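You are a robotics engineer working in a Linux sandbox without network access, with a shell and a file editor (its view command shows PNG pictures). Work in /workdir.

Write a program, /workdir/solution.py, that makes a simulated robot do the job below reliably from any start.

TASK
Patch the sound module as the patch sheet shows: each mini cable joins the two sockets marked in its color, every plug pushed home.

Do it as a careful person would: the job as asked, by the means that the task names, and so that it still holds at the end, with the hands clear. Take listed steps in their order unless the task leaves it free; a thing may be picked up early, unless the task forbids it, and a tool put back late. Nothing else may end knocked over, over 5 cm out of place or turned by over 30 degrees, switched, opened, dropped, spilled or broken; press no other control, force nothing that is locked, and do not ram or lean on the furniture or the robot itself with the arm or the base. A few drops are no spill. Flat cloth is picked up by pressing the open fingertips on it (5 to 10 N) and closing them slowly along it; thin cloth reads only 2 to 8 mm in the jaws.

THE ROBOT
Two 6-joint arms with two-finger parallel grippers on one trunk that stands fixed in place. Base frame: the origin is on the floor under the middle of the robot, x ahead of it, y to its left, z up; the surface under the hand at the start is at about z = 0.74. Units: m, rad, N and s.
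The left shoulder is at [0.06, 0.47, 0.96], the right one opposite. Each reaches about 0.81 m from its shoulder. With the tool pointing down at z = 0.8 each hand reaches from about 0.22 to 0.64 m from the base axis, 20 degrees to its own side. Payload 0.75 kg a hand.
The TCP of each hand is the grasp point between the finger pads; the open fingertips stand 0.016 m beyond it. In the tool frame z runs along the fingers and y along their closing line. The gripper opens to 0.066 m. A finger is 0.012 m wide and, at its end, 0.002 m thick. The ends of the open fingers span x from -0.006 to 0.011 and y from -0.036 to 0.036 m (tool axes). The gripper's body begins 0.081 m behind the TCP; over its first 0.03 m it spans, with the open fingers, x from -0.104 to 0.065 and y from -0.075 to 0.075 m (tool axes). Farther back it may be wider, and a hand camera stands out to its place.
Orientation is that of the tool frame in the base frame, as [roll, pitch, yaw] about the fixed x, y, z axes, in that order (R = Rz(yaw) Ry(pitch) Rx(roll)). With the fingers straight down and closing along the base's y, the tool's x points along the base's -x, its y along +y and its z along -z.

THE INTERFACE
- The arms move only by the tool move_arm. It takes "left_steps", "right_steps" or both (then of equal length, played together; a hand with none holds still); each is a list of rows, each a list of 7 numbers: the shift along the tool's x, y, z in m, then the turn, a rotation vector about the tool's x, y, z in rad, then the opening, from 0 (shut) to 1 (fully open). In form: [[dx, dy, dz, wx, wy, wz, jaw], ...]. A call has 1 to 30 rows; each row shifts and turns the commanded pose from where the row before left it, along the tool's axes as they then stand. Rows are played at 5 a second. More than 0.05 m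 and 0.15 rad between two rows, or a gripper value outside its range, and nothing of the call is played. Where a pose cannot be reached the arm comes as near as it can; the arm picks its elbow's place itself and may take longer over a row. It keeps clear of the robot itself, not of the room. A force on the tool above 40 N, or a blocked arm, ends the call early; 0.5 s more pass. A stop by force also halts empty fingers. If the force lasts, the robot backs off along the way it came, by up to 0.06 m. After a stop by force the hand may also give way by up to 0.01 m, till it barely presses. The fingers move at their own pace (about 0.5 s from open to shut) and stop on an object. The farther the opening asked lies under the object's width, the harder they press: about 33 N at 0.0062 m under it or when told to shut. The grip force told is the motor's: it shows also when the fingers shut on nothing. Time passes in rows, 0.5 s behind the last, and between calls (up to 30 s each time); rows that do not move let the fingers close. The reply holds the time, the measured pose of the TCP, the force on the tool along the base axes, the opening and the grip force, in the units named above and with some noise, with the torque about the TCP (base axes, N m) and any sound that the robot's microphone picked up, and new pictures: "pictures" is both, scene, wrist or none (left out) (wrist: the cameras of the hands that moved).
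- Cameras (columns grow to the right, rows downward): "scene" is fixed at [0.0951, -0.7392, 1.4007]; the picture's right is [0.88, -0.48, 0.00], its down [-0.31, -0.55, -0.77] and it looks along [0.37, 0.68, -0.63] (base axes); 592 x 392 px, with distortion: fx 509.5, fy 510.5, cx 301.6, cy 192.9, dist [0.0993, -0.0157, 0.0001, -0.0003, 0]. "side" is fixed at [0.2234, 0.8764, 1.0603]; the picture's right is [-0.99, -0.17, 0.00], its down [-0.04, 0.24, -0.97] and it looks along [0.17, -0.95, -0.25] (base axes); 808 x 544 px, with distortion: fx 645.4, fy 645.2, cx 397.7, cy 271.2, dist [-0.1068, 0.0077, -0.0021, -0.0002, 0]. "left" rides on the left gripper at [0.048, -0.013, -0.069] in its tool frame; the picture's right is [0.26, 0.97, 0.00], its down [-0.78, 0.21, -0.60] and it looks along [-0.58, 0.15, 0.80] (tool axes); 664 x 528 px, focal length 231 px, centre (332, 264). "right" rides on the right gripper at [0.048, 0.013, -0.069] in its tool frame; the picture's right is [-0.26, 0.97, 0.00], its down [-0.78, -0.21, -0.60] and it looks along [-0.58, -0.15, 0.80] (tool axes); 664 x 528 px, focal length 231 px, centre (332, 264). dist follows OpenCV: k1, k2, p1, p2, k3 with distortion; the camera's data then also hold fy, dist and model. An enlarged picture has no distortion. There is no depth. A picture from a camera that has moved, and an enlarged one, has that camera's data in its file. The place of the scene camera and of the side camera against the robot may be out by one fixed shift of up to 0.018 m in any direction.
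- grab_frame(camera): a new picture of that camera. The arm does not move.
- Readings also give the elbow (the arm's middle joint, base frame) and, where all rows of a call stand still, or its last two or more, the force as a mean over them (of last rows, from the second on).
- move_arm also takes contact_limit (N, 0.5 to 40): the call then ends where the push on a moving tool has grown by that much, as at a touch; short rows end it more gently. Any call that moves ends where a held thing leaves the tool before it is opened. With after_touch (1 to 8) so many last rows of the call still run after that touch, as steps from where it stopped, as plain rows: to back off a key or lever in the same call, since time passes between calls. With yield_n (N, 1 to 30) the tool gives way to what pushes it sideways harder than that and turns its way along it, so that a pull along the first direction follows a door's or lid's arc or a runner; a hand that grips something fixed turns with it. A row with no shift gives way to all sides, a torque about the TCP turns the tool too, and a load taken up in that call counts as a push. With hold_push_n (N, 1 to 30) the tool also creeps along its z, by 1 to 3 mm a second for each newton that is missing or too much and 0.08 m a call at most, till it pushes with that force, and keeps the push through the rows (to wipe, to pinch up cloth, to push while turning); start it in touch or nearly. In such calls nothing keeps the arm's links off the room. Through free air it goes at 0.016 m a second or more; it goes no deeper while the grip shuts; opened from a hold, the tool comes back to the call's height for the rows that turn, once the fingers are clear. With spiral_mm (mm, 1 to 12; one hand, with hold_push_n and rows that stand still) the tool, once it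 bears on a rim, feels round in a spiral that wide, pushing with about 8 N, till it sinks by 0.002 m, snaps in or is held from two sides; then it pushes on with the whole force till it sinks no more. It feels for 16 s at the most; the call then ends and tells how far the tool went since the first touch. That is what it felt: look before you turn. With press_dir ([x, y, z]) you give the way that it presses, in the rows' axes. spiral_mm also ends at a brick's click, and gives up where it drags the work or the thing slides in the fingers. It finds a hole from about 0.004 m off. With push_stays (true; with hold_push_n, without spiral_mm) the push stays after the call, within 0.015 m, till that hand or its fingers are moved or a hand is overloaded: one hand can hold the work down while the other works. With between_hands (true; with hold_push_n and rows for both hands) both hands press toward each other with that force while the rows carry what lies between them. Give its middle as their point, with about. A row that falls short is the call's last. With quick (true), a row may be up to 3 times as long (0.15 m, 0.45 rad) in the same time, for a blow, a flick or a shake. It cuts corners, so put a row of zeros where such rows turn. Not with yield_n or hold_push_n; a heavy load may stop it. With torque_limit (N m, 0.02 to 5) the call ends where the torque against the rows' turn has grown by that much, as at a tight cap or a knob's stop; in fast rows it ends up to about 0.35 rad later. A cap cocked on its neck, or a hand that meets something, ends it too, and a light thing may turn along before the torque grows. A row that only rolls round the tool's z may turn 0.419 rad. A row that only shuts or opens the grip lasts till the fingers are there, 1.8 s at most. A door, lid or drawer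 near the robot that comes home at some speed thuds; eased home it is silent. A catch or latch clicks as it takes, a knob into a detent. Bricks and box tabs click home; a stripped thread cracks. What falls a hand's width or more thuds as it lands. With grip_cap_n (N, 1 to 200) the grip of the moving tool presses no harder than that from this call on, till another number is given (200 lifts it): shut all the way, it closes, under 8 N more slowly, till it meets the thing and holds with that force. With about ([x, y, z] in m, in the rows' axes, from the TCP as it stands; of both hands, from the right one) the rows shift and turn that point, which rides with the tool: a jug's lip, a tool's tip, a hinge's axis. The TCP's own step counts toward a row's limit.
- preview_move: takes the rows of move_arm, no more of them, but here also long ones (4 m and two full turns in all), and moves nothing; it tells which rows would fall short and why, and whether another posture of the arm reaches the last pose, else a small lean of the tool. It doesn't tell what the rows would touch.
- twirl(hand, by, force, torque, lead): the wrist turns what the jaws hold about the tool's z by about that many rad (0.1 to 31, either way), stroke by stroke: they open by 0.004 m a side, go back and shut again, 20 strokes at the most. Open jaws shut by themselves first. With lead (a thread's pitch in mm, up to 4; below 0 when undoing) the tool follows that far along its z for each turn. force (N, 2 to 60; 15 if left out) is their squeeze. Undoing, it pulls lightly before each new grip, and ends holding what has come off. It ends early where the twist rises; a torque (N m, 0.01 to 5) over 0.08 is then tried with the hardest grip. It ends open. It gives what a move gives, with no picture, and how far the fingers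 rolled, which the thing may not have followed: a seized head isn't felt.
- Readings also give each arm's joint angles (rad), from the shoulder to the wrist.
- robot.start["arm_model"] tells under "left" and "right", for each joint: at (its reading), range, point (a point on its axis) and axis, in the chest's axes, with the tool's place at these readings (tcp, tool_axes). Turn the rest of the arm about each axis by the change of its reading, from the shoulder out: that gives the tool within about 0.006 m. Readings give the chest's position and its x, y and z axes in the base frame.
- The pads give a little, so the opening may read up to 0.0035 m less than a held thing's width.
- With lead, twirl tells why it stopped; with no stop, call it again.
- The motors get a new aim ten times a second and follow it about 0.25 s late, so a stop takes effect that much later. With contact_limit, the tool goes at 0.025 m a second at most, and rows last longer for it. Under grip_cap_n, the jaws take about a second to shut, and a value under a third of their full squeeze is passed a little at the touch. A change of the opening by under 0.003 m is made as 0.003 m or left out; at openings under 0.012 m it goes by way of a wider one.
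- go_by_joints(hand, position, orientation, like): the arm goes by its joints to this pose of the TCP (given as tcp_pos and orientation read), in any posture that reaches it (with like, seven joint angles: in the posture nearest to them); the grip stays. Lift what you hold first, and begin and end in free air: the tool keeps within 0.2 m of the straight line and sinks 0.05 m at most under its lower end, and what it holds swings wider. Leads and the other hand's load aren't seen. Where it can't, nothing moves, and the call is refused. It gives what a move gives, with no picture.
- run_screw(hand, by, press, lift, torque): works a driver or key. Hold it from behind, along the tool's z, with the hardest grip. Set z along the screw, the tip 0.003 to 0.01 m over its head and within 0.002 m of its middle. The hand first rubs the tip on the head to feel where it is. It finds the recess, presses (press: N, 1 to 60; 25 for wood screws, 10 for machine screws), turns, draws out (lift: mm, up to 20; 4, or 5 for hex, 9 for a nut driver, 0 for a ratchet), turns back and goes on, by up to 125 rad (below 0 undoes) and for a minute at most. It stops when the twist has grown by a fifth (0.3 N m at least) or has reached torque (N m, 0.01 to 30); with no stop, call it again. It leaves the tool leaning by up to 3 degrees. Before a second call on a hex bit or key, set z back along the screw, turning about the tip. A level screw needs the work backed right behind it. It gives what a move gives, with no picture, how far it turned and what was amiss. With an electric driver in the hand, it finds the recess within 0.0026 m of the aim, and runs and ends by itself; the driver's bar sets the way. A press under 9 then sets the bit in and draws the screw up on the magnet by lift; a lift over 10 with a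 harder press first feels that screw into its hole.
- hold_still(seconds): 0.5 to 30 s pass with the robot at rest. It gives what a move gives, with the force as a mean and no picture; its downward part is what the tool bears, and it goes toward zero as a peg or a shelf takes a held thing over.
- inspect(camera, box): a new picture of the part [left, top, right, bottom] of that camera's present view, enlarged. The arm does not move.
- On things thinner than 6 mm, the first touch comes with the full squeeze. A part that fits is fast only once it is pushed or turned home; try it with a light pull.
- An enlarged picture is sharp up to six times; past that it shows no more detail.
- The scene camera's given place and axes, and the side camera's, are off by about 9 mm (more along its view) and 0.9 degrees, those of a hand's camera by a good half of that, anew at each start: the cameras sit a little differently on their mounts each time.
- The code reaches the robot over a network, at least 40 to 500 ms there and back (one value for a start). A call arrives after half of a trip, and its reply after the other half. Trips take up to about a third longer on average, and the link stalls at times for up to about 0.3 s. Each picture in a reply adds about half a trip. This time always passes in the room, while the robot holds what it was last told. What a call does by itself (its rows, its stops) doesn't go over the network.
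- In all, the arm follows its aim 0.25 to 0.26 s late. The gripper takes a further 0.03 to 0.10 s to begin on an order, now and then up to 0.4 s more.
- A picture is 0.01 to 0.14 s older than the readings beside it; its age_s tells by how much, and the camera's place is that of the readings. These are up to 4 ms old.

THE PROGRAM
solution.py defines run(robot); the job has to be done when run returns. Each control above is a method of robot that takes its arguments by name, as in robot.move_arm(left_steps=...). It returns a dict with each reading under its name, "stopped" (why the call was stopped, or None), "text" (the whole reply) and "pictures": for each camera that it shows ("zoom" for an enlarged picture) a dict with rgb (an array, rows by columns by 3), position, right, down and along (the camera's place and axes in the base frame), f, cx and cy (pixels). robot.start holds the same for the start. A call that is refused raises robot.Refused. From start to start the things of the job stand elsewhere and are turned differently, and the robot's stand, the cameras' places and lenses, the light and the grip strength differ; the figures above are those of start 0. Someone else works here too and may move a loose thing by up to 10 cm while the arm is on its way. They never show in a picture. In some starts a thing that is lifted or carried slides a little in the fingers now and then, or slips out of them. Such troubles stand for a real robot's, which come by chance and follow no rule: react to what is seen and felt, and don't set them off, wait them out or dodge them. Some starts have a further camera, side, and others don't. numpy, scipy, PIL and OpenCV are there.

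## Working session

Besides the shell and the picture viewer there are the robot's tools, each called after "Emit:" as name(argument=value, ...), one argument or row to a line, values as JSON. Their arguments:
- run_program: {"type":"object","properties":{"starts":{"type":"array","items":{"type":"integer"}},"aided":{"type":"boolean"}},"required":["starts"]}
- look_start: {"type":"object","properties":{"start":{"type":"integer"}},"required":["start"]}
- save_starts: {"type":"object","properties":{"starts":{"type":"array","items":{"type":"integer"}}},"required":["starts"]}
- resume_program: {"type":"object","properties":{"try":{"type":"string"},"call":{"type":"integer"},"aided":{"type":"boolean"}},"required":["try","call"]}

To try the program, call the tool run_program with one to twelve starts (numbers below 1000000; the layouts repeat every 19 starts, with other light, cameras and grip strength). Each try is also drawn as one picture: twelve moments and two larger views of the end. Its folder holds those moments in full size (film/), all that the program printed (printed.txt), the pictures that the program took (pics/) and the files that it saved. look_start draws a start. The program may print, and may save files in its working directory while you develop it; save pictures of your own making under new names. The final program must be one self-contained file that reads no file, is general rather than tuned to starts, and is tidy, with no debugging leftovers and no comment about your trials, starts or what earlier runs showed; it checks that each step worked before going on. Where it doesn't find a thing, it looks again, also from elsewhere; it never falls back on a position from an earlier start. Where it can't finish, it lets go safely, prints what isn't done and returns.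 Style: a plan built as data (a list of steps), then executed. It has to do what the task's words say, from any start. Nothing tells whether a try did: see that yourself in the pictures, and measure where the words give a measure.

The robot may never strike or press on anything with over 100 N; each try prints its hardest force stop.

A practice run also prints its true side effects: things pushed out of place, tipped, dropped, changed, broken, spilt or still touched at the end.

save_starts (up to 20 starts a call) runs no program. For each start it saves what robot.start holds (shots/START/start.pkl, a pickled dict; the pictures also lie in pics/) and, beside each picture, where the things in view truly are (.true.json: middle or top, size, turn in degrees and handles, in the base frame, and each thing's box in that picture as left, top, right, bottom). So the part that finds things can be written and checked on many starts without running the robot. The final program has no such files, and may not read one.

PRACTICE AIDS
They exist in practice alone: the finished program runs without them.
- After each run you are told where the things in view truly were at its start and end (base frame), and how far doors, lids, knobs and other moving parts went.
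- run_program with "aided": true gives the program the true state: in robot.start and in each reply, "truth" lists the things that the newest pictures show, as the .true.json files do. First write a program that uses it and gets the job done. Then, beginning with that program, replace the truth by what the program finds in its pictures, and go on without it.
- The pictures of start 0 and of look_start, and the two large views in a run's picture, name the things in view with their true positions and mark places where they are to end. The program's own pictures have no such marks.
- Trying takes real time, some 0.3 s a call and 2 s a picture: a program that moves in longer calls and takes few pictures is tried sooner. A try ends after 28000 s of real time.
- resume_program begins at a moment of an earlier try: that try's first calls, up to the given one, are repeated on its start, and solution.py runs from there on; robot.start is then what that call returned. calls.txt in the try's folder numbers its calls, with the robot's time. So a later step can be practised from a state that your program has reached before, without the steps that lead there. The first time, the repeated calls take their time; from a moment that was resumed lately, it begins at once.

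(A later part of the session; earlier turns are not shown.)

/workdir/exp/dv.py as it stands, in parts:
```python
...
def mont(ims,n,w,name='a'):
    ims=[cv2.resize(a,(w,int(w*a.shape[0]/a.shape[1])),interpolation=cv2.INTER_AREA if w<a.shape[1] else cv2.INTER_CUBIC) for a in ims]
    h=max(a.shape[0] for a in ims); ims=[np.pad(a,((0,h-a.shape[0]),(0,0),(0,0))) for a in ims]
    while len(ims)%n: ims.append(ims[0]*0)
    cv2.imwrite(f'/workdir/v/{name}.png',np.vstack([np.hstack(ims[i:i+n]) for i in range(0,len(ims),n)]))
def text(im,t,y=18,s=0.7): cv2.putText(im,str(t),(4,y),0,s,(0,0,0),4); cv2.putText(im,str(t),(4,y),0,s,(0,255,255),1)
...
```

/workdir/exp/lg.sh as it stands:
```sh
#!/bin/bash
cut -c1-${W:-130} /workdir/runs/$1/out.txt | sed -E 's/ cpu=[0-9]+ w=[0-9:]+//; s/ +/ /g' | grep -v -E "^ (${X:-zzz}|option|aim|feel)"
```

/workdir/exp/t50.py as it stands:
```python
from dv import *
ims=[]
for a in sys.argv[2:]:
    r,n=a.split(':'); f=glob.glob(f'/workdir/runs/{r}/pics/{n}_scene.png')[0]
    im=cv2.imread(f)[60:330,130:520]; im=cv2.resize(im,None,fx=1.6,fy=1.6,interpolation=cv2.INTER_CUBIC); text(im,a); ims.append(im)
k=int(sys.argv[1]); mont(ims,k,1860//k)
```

```bash
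cd /workdir && for s in 28 29 30 31 32; do echo "=== $s"; X="home|over|panel|try|pin|touch|resting|standing|regrip|order|pick|hover" W=130 exp/lg.sh 030_start$s | sed '/Traceback/,$d' | awk '/enter/{e=1} /pick|recover/{e=0} !(e && /grip/)' | grep -v "approach.*0.973\]"; done
```

```text
=== 28
[8 t=10] pick green
 shut 0.0097 [ 2.3 -1.2 -3.2]
[18 t=32] swivel left
 swivel 43 0.0087 [-8.1 6.9 14.2]
 grip 0.97 back 30.8 depth 3.1 [63.2 0.1]
 swivel 47 0.009 [-6.8 3.1 9.5]
 grip 0.97 back 31.2 depth 4.1 [60.8 0.1]
 swivel 49 0.0137 [-10.4 2.9 19.5]
 grip 1.11 back 31.3 depth 4.2 [60.9 -0. ]
[27 t=48] lift left
[30 t=63] take_hanging right
 approach -20 21 0.041 [ 1.52 0.33 1.16 -0.91 1.55 0.46] [ 0.314 -0.024 1.046] [ 0.1 -0.38 -0.92]
 shut 0.0097 [ 0. -3.5 0. ]
 grip 0.98 back 27.7 depth 5.6 [47.3 -0.3]
[49 t=84] spread
[50 t=90] hover ('left', (1, 1), 48)
[54 t=101] enter ('left', (1, 1), 48)
 drive 5 False [-1.1 1.2 -3.9] [ 2.5 -2.7 3.5]
[64 t=113] push_home ('left', (1, 1), 48)
 drive 5 False [-0.9 0.9 -0.9] [ 1.2 -2.2 2.6]
[66 t=118] take_standing ('left', (1, 1), 48)
 shut 0.0097 [-0.1 -0.9 -0.4]
 HEARD 72 heard: snap
 drive 30 True [ 0.3 0.4 -6.3] [-6.1 0.9 1.1]
[76 t=130] hover ('right', (1, 2), 48)
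[79 t=137] enter ('right', (1, 2), 48)
 drive 5 False [ 0.1 -0.5 -5.1] [-1.4 -3.4 3.4]
[97 t=158] push_home ('right', (1, 2), 48)
 HEARD 98 heard: snap
 drive 30 True [-0.1 -0.3 -6.5] [-1.2 -2.1 4.3]
[102 t=166] pick red
 neighbour 0.0134
 shut 0.0097 [ 1.9 0.1 -3.7]
[118 t=186] swivel right
 swivel 43 0.0087 [ 5.4 -6.4 15.6]
 grip 1.05 back 30.8 depth 3.2 [65.3 1.4]
 swivel 47 0.0094 [-6.1 -7.4 12.9]
 grip 1.1 back 30.9 depth 3.1 [62.2 2. ]
 swivel 49 0.0135 [-10.6 -6. 17.9]
 grip 1.15 back 31.0 depth 3.5 [62. 1.8]
[127 t=200] lift right
[130 t=213] take_hanging left
 approach -10 28 0.052 [-0.71 0. 1.79 -1.04 0.93 0.82] [ 0.302 -0.004 1.009] [-0. -0.08 -1. ]
 shut 0.0082 [0.2 0.9 1.1]
 grip 1.11 back 37.8 depth 15.0 [50.3 3.6]
[143 t=228] take_hanging right
[143 t=228] spread
 approach 30 -14 0.033 [ 0.73 0.48 0.98 0.77 1.66 -0.6 ] [ 0.282 -0.009 0.996] [-0.3 -0.28 -0.91]
 shut 0.0096 [0.6 0.1 0.3]
 grip 1.08 back 30.3 depth 10.7 [47.2 -0.9]
[158 t=256] spread
[159 t=263] hover ('left', (0, 3), 48)
[161 t=267] enter ('left', (0, 3), 48)
=== 29
[8 t=10] pick green
 STOPPED 19 stopped in row 4 (left hand): the force on the tool passed its limit at 45 N (the readings are from after the stop);
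 shut 0.01 [ 2. -1.2 -2.5]
[22 t=40] swivel left
 STOPPED 24 stopped in row 5 (left hand): the force on the tool passed its limit at 49 N (the readings are from after the stop);
 swivel 43 0.013 [-1.1 0.6 2.3]
 grip 0.97 back 28.5 depth -6.0 [68.4 3.6]
 swivel 43 0.0129 [-7.5 17.1 28. ]
 grip 1.15 back 28.4 depth -5.8 [66. 4.]
 swivel 47 0.0136 [-6.3 16.1 26.4]
 grip 1.17 back 28.5 depth -6.0 [64.6 2.8]
[31 t=56] lift left
[34 t=71] take_hanging right
 approach 20 -14 0.023 [ 0.75 0.56 0.66 0.52 1.72 -0.29] [ 0.346 -0.016 1.009] [-0.25 -0.37 -0.89]
 shut 0.0096 [3.8 3.5 1.9]
 grip 1.26 back 30.9 depth 12.1 [47.4 -5.7]
[47 t=91] take_hanging left
[47 t=91] spread
 approach -20 7 0.023 [-0.71 0.55 0.74 -0.56 1.59 0.39] [ 0.37 -0.001 1.007] [-0.31 0.25 -0.92]
 shut 0.0062 [ 3. -3.6 0.9]
 grip 0.67 back 32.4 depth 20.1 [51.5 1.8]
[64 t=122] spread
[65 t=128] hover ('right', (1, 2), 48)
[67 t=132] enter ('right', (1, 2), 48)
 drive 5 False [ 0.4 -0.5 -6.2] [-1.8 -0.6 0.3]
[83 t=152] push_home ('right', (1, 2), 48)
 HEARD 84 heard: snap
 drive 30 True [-0.8 -0.4 -6.1] [2.2 2.9 4.8]
[89 t=161] hover ('left', (1, 1), 48)
[92 t=169] enter ('left', (1, 1), 48)
 drive 5 False [ 0.2 0.5 -4.6] [-3.3 1.2 3.1]
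[106 t=187] push_home ('left', (1, 1), 48)
 HEARD 107 heard: snap
 drive 30 True [-0. 0.5 -6. ] [-8. 4.3 5. ]
[111 t=195] pick red
 shut 0.0098 [ 4. 2.5 -2.5]
[122 t=210] swivel right
 swivel 43 0.0049 [-0.3 -3.8 6.1]
 grip 1.13 back 31.9 depth 3.5 [67. -1.]
 swivel 47 0.0062 [-6.6 -3.7 10.3]
 grip 1.11 back 32.0 depth 3.2 [63.2 0.7]
 swivel 49 0.011 [-6.7 -5. 14.5]
 grip 1.18 back 32.0 depth 3.2 [63.4 0.6]
[131 t=226] lift right
[134 t=240] take_hanging left
 approach 0 28 0.052 [-0.72 0.01 1.92 -1.2 0.64 0.88] [ 0.356 -0.007 0.984] [ 0.02 -0.13 -0.99]
 shut 0.0067 [-0.4 0.4 0.2]
 grip 1.15 back 28.6 depth 12.0 [52.1 1.8]
[147 t=258] take_hanging right
[147 t=258] spread
=== 30
[8 t=8] pick green
 shut 0.0099 [ 0.3 0.1 -2.9]
[20 t=28] swivel left
 swivel 43 0.0027 [ 2.1 -0.8 1.1]
 grip 1.15 back 35.9 depth 4.5 [ 90.9 179.4]
 swivel 43 -0.001 [ 1.6 -0.1 7.7]
 grip 1.13 back 35.4 depth 2.8 [87.5 5.9]
 swivel 43 -0.0027 [ 5.5 1.5 13.5]
 grip 1.11 back 35.7 depth 3.4 [82.1 -0.8]
[29 t=40] lift left
[32 t=52] take_hanging right
 approach -10 35 0.046 [ 1.42 -0.04 1.86 -1.1 0.73 1.1 ] [0.302 0.03 1.019] [-0.14 0.37 -0.92]
 shut 0.008 [-0.6 -2. -0.2]
 grip 1.03 back 35.9 depth 14.9 [50.1 6.7]
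[47 t=68] take_hanging left
[47 t=68] spread
 approach 30 -21 0.039 [-1.55 0.46 0.99 0.79 1.6 -0.59] [ 0.269 -0.016 1.009] [-0.05 0.28 -0.96]
 not seen 0.025
 shut 0.0099 [-1.1 1.9 0.6]
 grip 0.98 back 25.7 depth 7.4 [57.2 3.2]
[64 t=94] spread
 STOPPED 65 stopped in row 16 (left hand): the force on the tool passed its limit at 40 N (the readings are from after the stop)
green: a move ended early (stopped in row 16 (left hand): the force on the tool passed its limit at 40 N (the readings are from af
[66 t=100] recover green
 grip 1.01 back 25.5 depth 7.6 [45.5 -0.1]
 grip 0.82 back 31.6 depth 14.2 [ 58.6 -12.7]
[70 t=102] hover ('left', (1, 1), 48)
 STOPPED 71 stopped in row 16 (right hand): the arm was blocked; the commanded pose is now the measured one
 STOPPED 72 stopped in row 8 (left hand): the arm was blocked; the commanded pose is now the measured one
green: a move ended early (stopped in row 8 (left hand): the arm was blocked; the commanded pose is now the measured one)
[72 t=108] recover green
 grip 0.96 back 26.2 depth 9.2 [44.5 1.2]
 grip 0.79 back 32.9 depth 15.7 [61.4 -6.1]
[76 t=110] hover ('right', (1, 2), 48)
 STOPPED 77 stopped in row 12 (left hand): the arm was blocked; the commanded pose is now the measured one
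 STOPPED 78 stopped in row 8 (left hand): the arm was blocked; the commanded pose is now the measured one
green: a move ended early (stopped in row 8 (left hand): the arm was blocked; the commanded pose is now the measured one)
[78 t=115] recover green
 grip 1.21 back 25.0 depth 6.3 [46.1 0.1]
 grip 0.78 back 30.2 depth 16.3 [59.5 -9. ]
[82 t=117] take_hanging right
[82 t=117] spread
 STOPPED 83 stopped in row 8 (left hand): the force on the tool passed its limit at 40 N (the readings are from after the stop);
green: a move ended early (stopped in row 8 (left hand): the force on the tool passed its limit at 40 N (the readings are from aft
[84 t=122] recover green
 grip 1.14 back 25.3 depth 6.9 [44.4 -0.5]
 grip 0.78 back 29.8 depth 15.0 [63.3 -9.6]
[88 t=124] put_down
[88 t=124] spread
 STOPPED 89 stopped in row 7 (left hand): the force on the tool passed its limit at 40 N (the readings are from after the stop);
[92 t=130] lift right
 HEARD 94 heard: thud, thud
end 22:41:25 151.1 set()
=== 31
[8 t=10] pick green
 neighbour 0.0118
 shut 0.0099 [ 0.1 0.5 -2.7]
[24 t=37] swivel left
 swivel 43 0.0192 [-9.4 12.6 21.1]
 grip 0.89 back 31.5 depth 3.8 [67.7 -1.9]
 swivel 47 0.0206 [-7.8 5.3 9.3]
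 grip 0.88 back 31.8 depth 4.7 [63.6 -0.9]
 swivel 49 0.0214 [-8.5 4.3 7.4]
 grip 0.89 back 31.8 depth 4.8 [63.8 -1.9]
[33 t=52] lift left
[36 t=67] take_hanging right
 approach 0 28 0.052 [ 1.14 0.11 1.75 -1.03 0.64 0.7 ] [ 0.433 -0.008 0.983] [ 0.06 0.05 -1. ]
 shut 0.0091 [ 1.9 1.7 -0.9]
 grip 1.23 back 35.6 depth 13.7 [49.5 9.1]
[51 t=83] take_hanging left
[51 t=83] spread
 approach -20 28 0.033 [-0.66 0.54 0.77 -0.58 1.51 0.28] [0.415 0.008 1.006] [-0.06 0.29 -0.96]
 shut 0.0099 [ 4.8 -3.4 2.6]
 grip 1.34 back 31.0 depth 9.6 [50.7 5.2]
[66 t=107] spread
[67 t=112] hover ('right', (1, 2), 48)
[69 t=115] enter ('right', (1, 2), 48)
 drive 5 False [-0.3 -1.8 -4.8] [-0.1 0.5 6.2]
[81 t=128] push_home ('right', (1, 2), 48)
 HEARD 82 heard: snap
 drive 30 True [-0.9 -2.2 -8.9] [4.4 3.1 0.5]
[86 t=135] hover ('left', (1, 1), 48)
[89 t=140] enter ('left', (1, 1), 48)
 drive 5 False [ 0.2 -0.7 -4.7] [-2.3 3.8 3.8]
[103 t=156] push_home ('left', (1, 1), 48)
 drive 30 False [ 0.1 -0.7 -6.5] [-4.9 5.5 5.4]
[109 t=164] pick red
 shut 0.0099 [ 2.9 1. -2.1]
[120 t=177] swivel right
 swivel 43 0.0071 [-4.8 0.1 3.1]
 grip 1.1 back 34.2 depth 3.8 [71.4 -1.7]
 swivel 43 0.0065 [-5. 0.1 2.7]
 grip 1.15 back 34.1 depth 3.3 [71.5 -1. ]
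 swivel 43 0.0063 [-5.4 -0.2 4.7]
 grip 1.16 back 34.1 depth 3.1 [71.7 -0.3]
[129 t=193] lift right
[132 t=207] take_hanging left
 approach 0 28 0.045 [-0.69 0.15 1.59 -0.84 0.69 0.49] [ 0.431 -0.017 1.005] [ 0.04 -0.04 -1. ]
 shut 0.0072 [0.8 0.6 0.2]
 grip 1.25 back 37.5 depth 17.6 [54.3 0.4]
[145 t=223] take_hanging right
[145 t=223] spread
 approach -10 28 0.052 [ 1.33 0.27 1.54 -1.17 1.1 0.7 ] [ 0.42 -0.019 1.004] [ 0.22 -0.2 -0.95]
 shut 0.0091 [-0.2 -0.4 0.5]
 grip 1.08 back 30.5 depth 11.7 [48.3 2.5]
[164 t=251] spread
[165 t=256] hover ('left', (0, 3), 48)
[167 t=260] enter ('left', (0, 3), 48)
 drive 5 False [-0.3 0.5 -4.1] [-1.2 0.1 4.1]
=== 32
[8 t=8] pick green
 neighbour 0.0129
 shut 0.0097 [-0.2 0.4 -3.4]
[24 t=32] swivel left
 swivel 43 0.0104 [10. 1.7 14.6]
 grip 1.01 back 33.8 depth -4.5 [73.1 4.2]
 swivel 43 0.0104 [ 6.4 2.7 13.4]
 grip 1.2 back 33.8 depth -4.6 [73.2 4.1]
 swivel 43 0.0105 [ 3.9 3.6 10.6]
 grip 1.21 back 33.8 depth -5.0 [73.5 4. ]
[33 t=44] lift left
[36 t=54] take_hanging right
 approach 0 28 0.052 [ 1.21 0.11 1.73 -1.06 0.7 0.67] [0.413 0.002 0.992] [ 0.11 0. -0.99]
 shut 0.0095 [-1.2 -3.5 -1. ]
 grip 1.22 back 33.3 depth 12.7 [43.2 6.8]
[53 t=71] take_hanging left
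[53 t=71] spread
 approach 30 -28 0.05 [-1.37 0.67 0.85 1.05 1.6 -0.56] [0.408 0.011 0.998] [ 0.08 0.31 -0.95]
 shut 0.0094 [ 0.3 -2.6 0.4]
green: the left hand cannot go straight there
[72 t=97] recover green
 grip 0.77 back 28.6 depth 5.2 [ 47.2 -16.2]
 grip 1.08 back 33.1 depth 12.2 [44.6 5.3]
[76 t=99] hover ('left', (1, 1), 48)
[78 t=105] enter ('left', (1, 1), 48)
 drive 5 False [-1.6 0.4 -3.5] [ 0.1 -0.4 4.7]
[90 t=117] push_home ('left', (1, 1), 48)
 HEARD 91 heard: snap
 drive 30 True [-1.5 0.1 -6.1] [ 3.5 1.1 -2.3]
[95 t=123] hover ('right', (1, 2), 48)
[98 t=128] enter ('right', (1, 2), 48)
 drive 5 False [-0.5 -0.9 -3.9] [-3.3 -3.6 2.6]
[108 t=138] push_home ('right', (1, 2), 48)
 HEARD 109 heard: snap
 drive 30 True [-0.5 -0.9 -5.3] [-0.8 -1.2 2.6]
[113 t=144] pick red
 shut 0.0097 [ 2.8 1. -3.3]
[124 t=156] swivel right
 swivel 43 0.0078 [ 0.6 -7.9 14.5]
 grip 1.09 back 31.6 depth 2.4 [66.2 1.2]
 swivel 47 0.0086 [-6.4 -2.5 10.7]
 grip 1.12 back 31.8 depth 2.7 [63.6 1.4]
 swivel 49 0.013 [-10.1 -2.4 13.2]
 grip 1.21 back 31.7 depth 2.2 [63.6 1.2]
[133 t=169] lift right
[136 t=182] take_hanging left
 approach 0 35 0.052 [-0.69 0.08 1.73 -0.99 0.71 0.62] [ 0.391 -0.009 1.002] [ 0.08 -0.02 -1. ]
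 shut 0.0061 [ 1.8 -1.6 0.7]
 grip 0.75 back 34.1 depth 20.8 [45.8 4.4]
[149 t=195] take_hanging right
[149 t=195] spread
 approach -20 21 0.042 [ 1.37 0.5 1.04 -0.95 1.5 0.47] [ 0.39 -0.019 1.008] [ 0.08 -0.41 -0.91]
 shut 0.0094 [-1. -0.7 0.3]
 grip 1.27 back 35.4 depth 10.6 [47.7 0.6]
[166 t=218] spread
[167 t=224] hover ('right', (2, 4), 48)
[169 t=226] enter ('right', (2, 4), 48)
 drive 5 False [ 0.4 -0.6 -4.8] [0.1 1.1 3.2]
[181 t=237] push_home ('right', (2, 4), 48)
 HEARD 182 heard: snap
 drive 30 True [ 0.8 -0.3 -6.4] [-6.1 -5.2 3.8]
[186 t=244] hover ('left', (0, 3), 48)
[189 t=250] enter ('left', (0, 3), 48)
red: the red plug has shifted in the left hand
[196 t=254] recover red
 grip 0.78 back 34.8 depth 20.8 [43.5 5.6]
[201 t=260] put_down
 SHORT 203 n: row 15 (row 15: the arm would meet the robot's body; short by 0.01 m and 0.105 rad)
red: a move ended early (it fell short)
[204 t=272] recover red
me})
 ~~~~~~~~~~~~~~^^^^^^^^^^^^^^^^^^^^^^^^^^^^^^^^^^^^^^^^^^^^^^^^^^^^^^^^^^^^^^^
 File "solution.py", line 963, in route
 self.play(tracks, eased=any(arm.grip for arm in goals))
 ~~~~~~~~~^^^^^^^^^^^^^^^^^^^^^^^^^^^^^^^^^^^^^^^^^^^^^^
 File "solution.py", line 866, in play
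 raise HeldUp(f"a move ended early ({reply['stopped'] or 'it fell short'})")
<run_path>.HeldUp: a move ended early (it fell short)

During handling of the above exception, another exception occurred:
```

```bash
cd /workdir && for s in 33 34 35; do echo "=== $s"; X="home|over|panel|try|pin|touch|resting|standing|regrip|order|pick|hover|drive 5|swivel 4" W=120 exp/lg.sh 030_start$s | sed '/Traceback/,$d' | awk '/enter/{e=1} /pick|recover/{e=0} !(e && /grip/)' | grep -v "approach.*0.973\]" | grep -v -E "^\[.*\] (hover|lift|push_home|swivel)"; done; ls runs/030_start24/pics | head -50 | tr '\n' ' '; cat exp/dv.py
```

```text
=== 33
[8 t=8] pick green
 shut 0.0099 [ 1.6 -1.1 -2.2]
 grip 0.86 back 34.2 depth 3.8 [61.8 -2.3]
 grip 0.87 back 33.3 depth 0.4 [61.6 -1.9]
 grip 0.96 back 32.6 depth -2.1 [63.4 -3.3]
[32 t=59] take_hanging right
 approach -20 28 0.052 [ 1.36 0.46 1.18 -1. 1.2 0.7 ] [0.402 0.047 0.998] [ 0.09 -0.05 -0.99]
 shut 0.0077 [0.9 1.1 0. ]
 grip 1.03 back 35.4 depth 15.6 [57.9 -2.8]
[45 t=72] take_hanging left
[45 t=72] spread
 approach 20 -28 0.052 [-1.35 0.59 1.13 1.25 1.38 -0.59] [0.449 0.004 1.008] [ 0.29 0.37 -0.88]
 shut 0.0093 [-1. 4.6 -1. ]
 grip 1.05 back 29.4 depth 11.0 [52.7 -9.1]
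[60 t=94] spread
[63 t=103] enter ('right', (1, 2), 48)
 HEARD 74 heard: snap
 drive 30 True [-0.3 -0.5 -6.2] [0.7 0.2 3.3]
[81 t=126] enter ('left', (1, 1), 48)
 HEARD 94 heard: snap
 drive 30 True [-0.2 0.7 -6.5] [-0.3 -1. 1.6]
[98 t=144] pick red
 shut 0.0099 [ 0.2 0.1 -4.1]
 grip 1.04 back 32.8 depth 2.4 [73.3 0.7]
 grip 1.02 back 33.0 depth 2.8 [66.3 0.2]
 grip 1.13 back 33.1 depth 3.3 [65.6 0.2]
[121 t=180] take_hanging left
 approach 0 28 0.047 [-0.71 0.12 1.74 -0.96 0.64 0.64] [ 0.403 -0.012 0.971] [ 0.03 -0.03 -1. ]
 shut 0.0086 [0.1 0.1 0.1]
 grip 1.26 back 36.1 depth 12.6 [49.1 6.6]
[134 t=194] take_hanging right
[134 t=194] spread
 approach -20 28 0.033 [ 1.33 0.64 0.7 -0.78 1.6 0.26] [0.382 0.012 1. ] [-0.12 -0.31 -0.94]
 shut 0.0096 [1.4 4.5 1.4]
 grip 1.31 back 32.3 depth 10.1 [49.1 9.1]
[149 t=217] spread
 STOPPED 150 stopped in row 20 (right hand): the force on the tool passed its limit at 40 N (the readings are from aft
red: a move ended early (stopped in row 20 (right hand): the force on the tool passed its limit at 40 N (the readings ar
[151 t=224] recover red
 grip 1.07 back 36.0 depth 14.3 [71.9 11. ]
 grip 1.34 back 32.8 depth 11.4 [44.9 5.8]
[155 t=226] take_hanging left
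[155 t=226] spread
 STOPPED 156 stopped in row 8 (left hand): the force on the tool passed its limit at 40 N (the readings are from after
red: a move ended early (stopped in row 8 (left hand): the force on the tool passed its limit at 40 N (the readings are 
[157 t=230] recover red
 grip 0.94 back 35.5 depth 13.8 [69.6 8.2]
 grip 1.31 back 33.2 depth 12.0 [42.7 5. ]
[161 t=232] take_hanging left
[161 t=232] spread
 STOPPED 162 stopped in row 6 (right hand): the arm was blocked; the commanded pose is now the measured one
red: a move ended early (stopped in row 6 (right hand): the arm was blocked; the commanded pose is now the measured one)
[163 t=236] recover red
 grip 0.49 back 21.9 depth 16.9 [ 65.2 -28.3]
 grip 1.33 back 33.6 depth 12.7 [39.4 3.9]
[167 t=238] take_hanging left
[167 t=238] spread
 STOPPED 168 stopped in row 7 (right hand): the force on the tool passed its limit at 46 N (the readings are from afte
red: a move ended early (stopped in row 7 (right hand): the force on the tool passed its limit at 46 N (the readings are
[169 t=242] recover red
 grip 0.45 back 21.3 depth 20.4 [ 69.3 -16.9]
 grip 1.37 back 33.8 depth 12.8 [38.6 3.8]
[173 t=244] put_down
[173 t=244] spread
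 STOPPED 174 stopped in row 6 (right hand): the arm was blocked; the commanded pose is now the measured one
end 22:53:52 267.1 {(1, 1), (1, 2)}
=== 34
[8 t=9] pick green
 shut 0.0099 [ 2.4 -0.7 -3.7]
 grip 1.03 back 34.3 depth 0.1 [66.3 -0.9]
 grip 1.05 back 34.5 depth 0.9 [63.6 -1.5]
 grip 1.06 back 34.4 depth 0.5 [60.5 -0.7]
[30 t=57] take_hanging right
 approach -10 28 0.05 [ 1.48 -0.1 2.12 -1.42 0.7 1.49] [0.288 0.004 0.984] [-0.01 0.35 -0.94]
 shut 0.0096 [ 0.4 1.7 -0.7]
 grip 1.15 back 28.4 depth 10.6 [48.2 6.9]
[43 t=71] take_hanging left
[43 t=71] spread
 approach 30 -21 0.043 [-1.51 0.49 1.05 0.95 1.63 -0.62] [0.323 0.018 1.007] [ 0.06 0.38 -0.92]
 shut 0.0093 [-0.5 3.2 -1.2]
 grip 1.11 back 32.7 depth 8.5 [42.8 -3.4]
[60 t=96] spread
[63 t=105] enter ('right', (1, 2), 48)
 HEARD 74 heard: snap
 drive 30 True [-0.1 -1.1 -6.4] [-0.4 2.6 8.3]
[81 t=128] enter ('left', (1, 1), 48)
 HEARD 92 heard: snap
 drive 30 True [-0. 0.5 -6.1] [-0.4 -0.4 4.4]
[96 t=146] pick red
 shut 0.0099 [ 1.3 0.8 -2.6]
 grip 1.06 back 31.4 depth 3.5 [67.3 2.1]
 grip 1.07 back 31.5 depth 3.4 [64.2 2. ]
 grip 1.09 back 31.5 depth 3.5 [63.6 1.2]
[121 t=187] take_hanging left
 approach 0 28 0.049 [-0.79 -0.08 1.92 -0.86 0.72 0.56] [0.309 0.017 0.977] [-0. 0.03 -1. ]
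 shut 0.009 [ 1.9 -0.4 0.8]
 grip 1.31 back 32.6 depth 11.5 [52.4 4.3]
[134 t=200] take_hanging right
[134 t=200] spread
 approach -30 21 0.03 [ 1.5 0.56 0.84 -0.73 1.72 0.49] [ 0.281 -0.001 0.991] [-0.13 -0.37 -0.92]
 shut 0.0096 [1. 5.7 1.7]
 grip 1.23 back 33.6 depth 11.7 [47. 7.2]
[151 t=224] spread
[154 t=233] enter ('left', (0, 3), 48)
 HEARD 165 heard: snap
 drive 30 True [ 0.5 0.7 -6.2] [ 2.5 -2. 2.5]
[172 t=257] enter ('right', (2, 4), 48)
 HEARD 185 heard: snap
 drive 30 True [ 0.3 -1. -6.8] [-2.7 -1.3 5.1]
=== 35
[10 t=12] pick green
 shut 0.0097 [-0.5 -0.3 -3.6]
 STOPPED 28 stopped in row 6 (left hand): the force on the tool passed its limit at 42 N (the readings are from after 
 grip 1.12 back 34.4 depth 4.1 [71.8 -3.1]
 grip 1.15 back 34.3 depth 3.8 [71.9 -3. ]
 grip 1.15 back 34.5 depth 4.4 [71.6 -2.4]
[38 t=66] take_hanging right
 approach 0 28 0.052 [ 1.24 0.07 1.75 -0.93 0.72 0.58] [ 0.386 -0.002 0.983] [ 0.04 -0.02 -1. ]
 shut 0.0092 [0.9 2.8 0.2]
 grip 1.25 back 33.5 depth 12.2 [50.8 5.2]
[51 t=80] take_hanging left
[51 t=80] spread
 approach -30 21 0.039 [-0.57 0.52 0.96 -0.73 1.5 0.62] [0.405 0.028 0.975] [-0.14 0.2 -0.97]
 not seen 0.025
 shut 0.0095 [ 2.3 -2.2 0.9]
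 grip 1.26 back 33.3 depth 10.2 [46.3 -2.5]
[68 t=109] spread
[71 t=118] enter ('right', (1, 2), 48)
 HEARD 82 heard: snap
 drive 30 True [-0.2 -0.8 -6.2] [-1.4 -1. 3.8]
[89 t=142] enter ('left', (1, 1), 48)
 HEARD 114 heard: snap
 drive 30 True [-0.4 0.8 -6.5] [-3. 1.4 2.1]
[118 t=172] pick red
 shut 0.0099 [ 4.6 1.4 -2.2]
 grip 1.11 back 31.5 depth 4.1 [66.9 1.6]
 grip 1.16 back 31.8 depth 4.6 [64.3 1.7]
 grip 1.17 back 31.7 depth 4.5 [64.4 1.5]
[141 t=212] take_hanging left
 approach 0 28 0.045 [-0.67 0.11 1.54 -0.62 0.89 0.24] [0.412 0.026 0.999] [-0.07 0.1 -0.99]
 shut 0.0095 [0. 0.2 0.8]
 grip 1.25 back 31.6 depth 12.6 [50.7 7. ]
[154 t=227] take_hanging right
[154 t=227] spread
 approach -30 28 0.051 [ 1.44 0.73 0.79 -1.14 1.69 0.45] [ 0.388 -0.009 1.008] [ 0.14 -0.43 -0.89]
 shut 0.0097 [-0.4 -2.3 -0.5]
 grip 1.19 back 30.5 depth 10.7 [52.2 7.4]
[169 t=252] spread
[172 t=260] enter ('right', (2, 4), 48)
000_left.json 000_left.png 000_right.json 000_right.png 000_scene.json 000_scene.png 000_side.json 000_side.png 002_left.json 002_left.png 003_right.json 003_right.png 005_zoom.json 005_zoom.png 008_zoom.json 008_zoom.png 009_zoom.json 009_zoom.png 012_zoom.json 012_zoom.png 014_zoom.json 014_zoom.png 016_zoom.json 016_zoom.png 025_zoom.json 025_zoom.png 027_zoom.json 027_zoom.png 030_zoom.json 030_zoom.png 041_zoom.json 041_zoom.png 042_zoom.json 042_zoom.png 044_zoom.json 044_zoom.png 046_zoom.json 046_zoom.png 048_zoom.json 048_zoom.png 051_zoom.json 051_zoom.png 053_zoom.json 053_zoom.png 056_zoom.json 056_zoom.png 063_zoom.json 063_zoom.png 064_zoom.json 064_zoom.png import sys; sys.path.insert(0,'/workdir/exp')
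from core import *; import json,glob,pickle,time
np.set_printoptions(precision=4, suppress=True, linewidth=170)
def data(f):
    d=json.load(open(f[:-4]+'.json')); d['rgb']=cv2.imread(f)[:,:,::-1].copy(); return d
def load(f): return Picture(data(f))
def pics(run): return [f for f in sorted(glob.glob(f'/workdir/runs/{run}/pics/*.png')) if '/000_' not in f]
def dots(im,U,col=(0,255,0),r=1):
    for u in np.reshape(U,(-1,2)):
        if abs(u).max()<3000: cv2.circle(im,tuple(np.round(u*8).astype(int)),int(8*r),col,-1,cv2.LINE_AA,3)
def mont(ims,n,w,name='a'):
    ims=[cv2.resize(a,(w,int(w*a.shape[0]/a.shape[1])),interpolation=cv2.INTER_AREA if w<a.shape[1] else cv2.INTER_CUBIC) for a in ims]
    h=max(a.shape[0] for a in ims); ims=[np.pad(a,((0,h-a.shape[0]),(0,0),(0,0))) for a in ims]
    while len(ims)%n: ims.append(ims[0]*0)
    cv2.imwrite(f'/workdir/v/{name}.png',np.vstack([np.hstack(ims[i:i+n]) for i in range(0,len(ims),n)]))
def text(im,t,y=18,s=0.7): cv2.putText(im,str(t),(4,y),0,s,(0,0,0),4); cv2.putText(im,str(t),(4,y),0,s,(0,255,255),1)
def log(run):
    out=[]; f=open(f'/workdir/runs/{run}/log.pkl','rb')
    while True:
        try: out.append(pickle.load(f))
        except EOFError: return {e['n']:e for e in out}
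def drawplug(im,p,plug,col=(0,255,0),r=1.5):
    dots(im,p.pixel(plug_outline(plug)[0]),col,r); dots(im,p.pixel(plug[:3,3]),(255,255,0),2)
class O: pass
def shots(run):
    """(n, entry, file) for each picture call of a run"""
    L=log(run); own=[e for n,e in sorted(L.items()) if e['name'] in('inspect','grab_frame')]; F=pics(run)
    return [(e['n'],e,f) for e,f in zip(own[::-1],F[::-1])][::-1]
def seen(e,f):
    a=O(); vars(a).update([a for a in e['arms'] if a['name']==e['kw']['camera']][0]); p=load(f); p.pose=a.pose@a.mount
    if a.grip: g=O(); vars(g).update(a.grip); a.grip=g
    for sign in [-a.side] if a.grip else [-1,1]: p.hide(carry(inverse(a.mount),finger_corners(a.opening,sign)))
    return a,p
def ang(g): return np.degrees(np.arctan2(g[:2,2],g[2,2])).round(1)
def shots(run):
    L=log(run); own=[e for n,e in sorted(L.items()) if e['name'] in('inspect','grab_frame')]; F=[f for f in pics(run)]
    return [(e['n'],e,f) for e,f in zip(own[::-1],F[::-1])][::-1]
```

```bash
cd /workdir && ls runs/030_start24/film | head -30 | tr '\n' ' '; ls runs/030_start24/; grep -n "" runs/030_start24/calls.txt | sed -n 45,68p | cut -c1-110
```

```text
00_0s.png 01_19s.png 02_30s.png 03_43s.png 04_57s.png 05_73s.png 06_85s.png 07_96s.png 08_108s.png 09_120s.png 10_138s.png 11_141s.png calls.txt
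film
film.png
log.pkl
out.txt
pics
printed.txt
solution.py
start.pkl
45:45 65.5 s move_arm
46:46 66.6 s move_arm
47:47 66.7 s inspect
48:48 72.7 s move_arm
49:49 77.3 s move_arm
50:50 78.6 s move_arm
51:51 80.0 s move_arm
52:52 80.0 s inspect
53:53 80.5 s inspect
54:54 83.1 s move_arm
55:55 83.2 s inspect
56:56 84.6 s move_arm
57:57 84.7 s inspect
58:58 85.8 s move_arm
59:59 85.8 s inspect
60:60 87.0 s move_arm
61:61 87.0 s inspect
62:62 88.4 s move_arm
63:63 89.6 s move_arm
64:64 89.6 s inspect
65:65 93.8 s move_arm
66:66 96.2 s move_arm
67:67 97.0 s move_arm
68:68 97.1 s inspect
```

View /workdir/runs/030_start24/film.png

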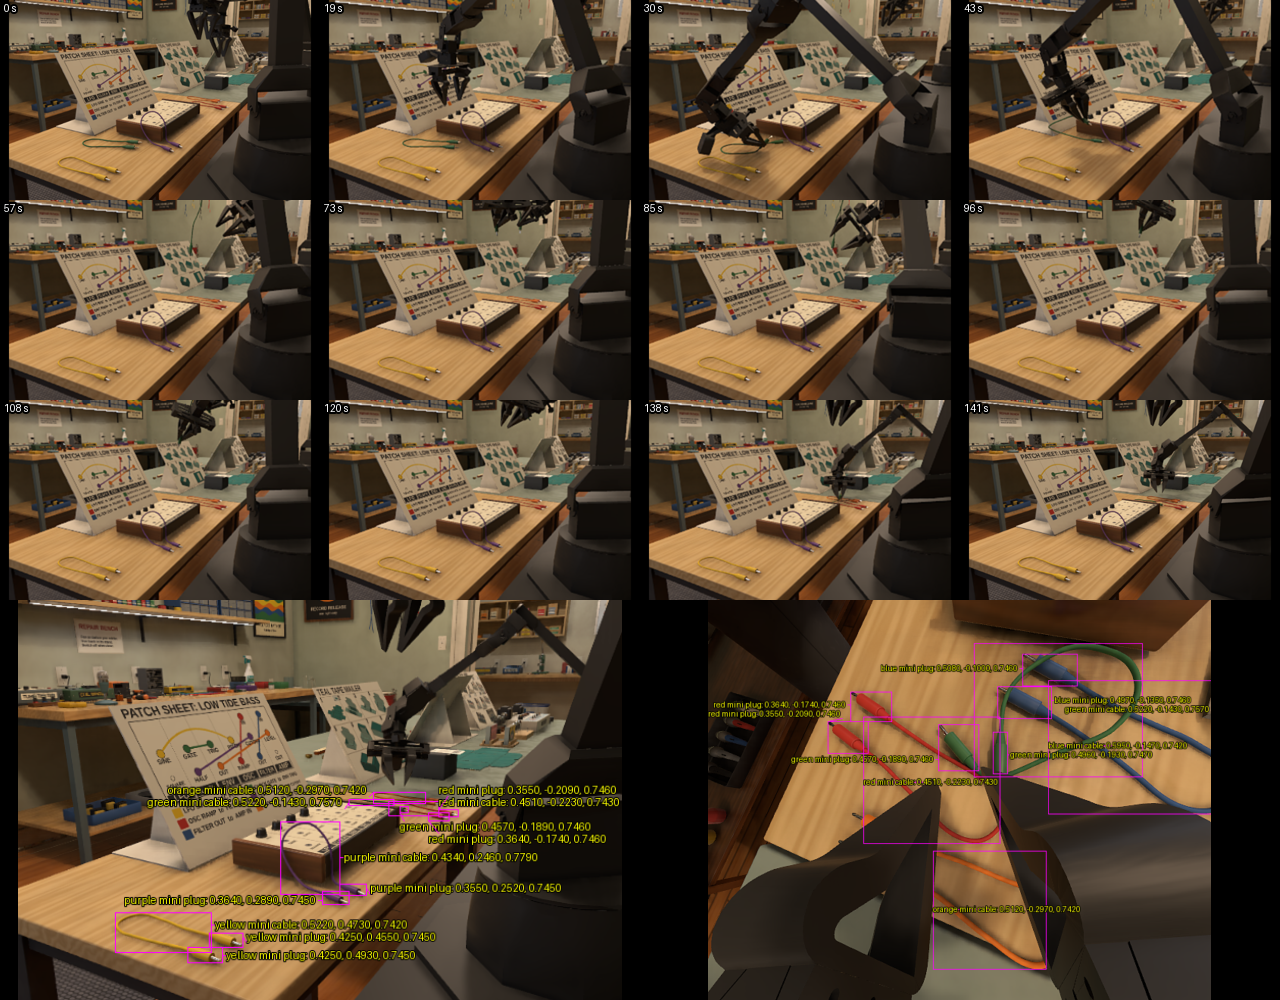

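```bash
cd /workdir && cat > exp/t70.py <<'E'
from dv import *
ims=[]
for r in sys.argv[2:]:
    f=sorted(glob.glob(f'/workdir/runs/{r}/film/*.png'))[-1]
    im=cv2.imread(f); h,w=im.shape[:2]; im=im[int(h*.2):int(h*.85),int(w*.2):int(w*.85)]; im=cv2.resize(im,None,fx=1.6,fy=1.6,interpolation=cv2.INTER_CUBIC); text(im,r); ims.append(im)
k=int(sys.argv[1]); mont(ims,k,1860//k)
E
ls runs/030_start2[6-9]/pics/*scene.png runs/030_start3[1-5]/pics/*scene.png | grep -v 000_ | tr '\n' ' '; cd exp; python3 t50.py 3 $(ls ../runs/030_start2[6-9]/pics/*scene.png ../runs/030_start3[1-5]/pics/*scene.png | grep -v 000_ | sed -E 's|../runs/(.*)/pics/([0-9]+)_scene.png|\1:\2|')
```

```text
runs/030_start26/pics/159_scene.png runs/030_start27/pics/126_scene.png runs/030_start28/pics/126_scene.png runs/030_start29/pics/137_scene.png runs/030_start31/pics/133_scene.png runs/030_start32/pics/134_scene.png runs/030_start33/pics/120_scene.png runs/030_start33/pics/213_scene.png runs/030_start34/pics/117_scene.png runs/030_start35/pics/143_scene.png 
```

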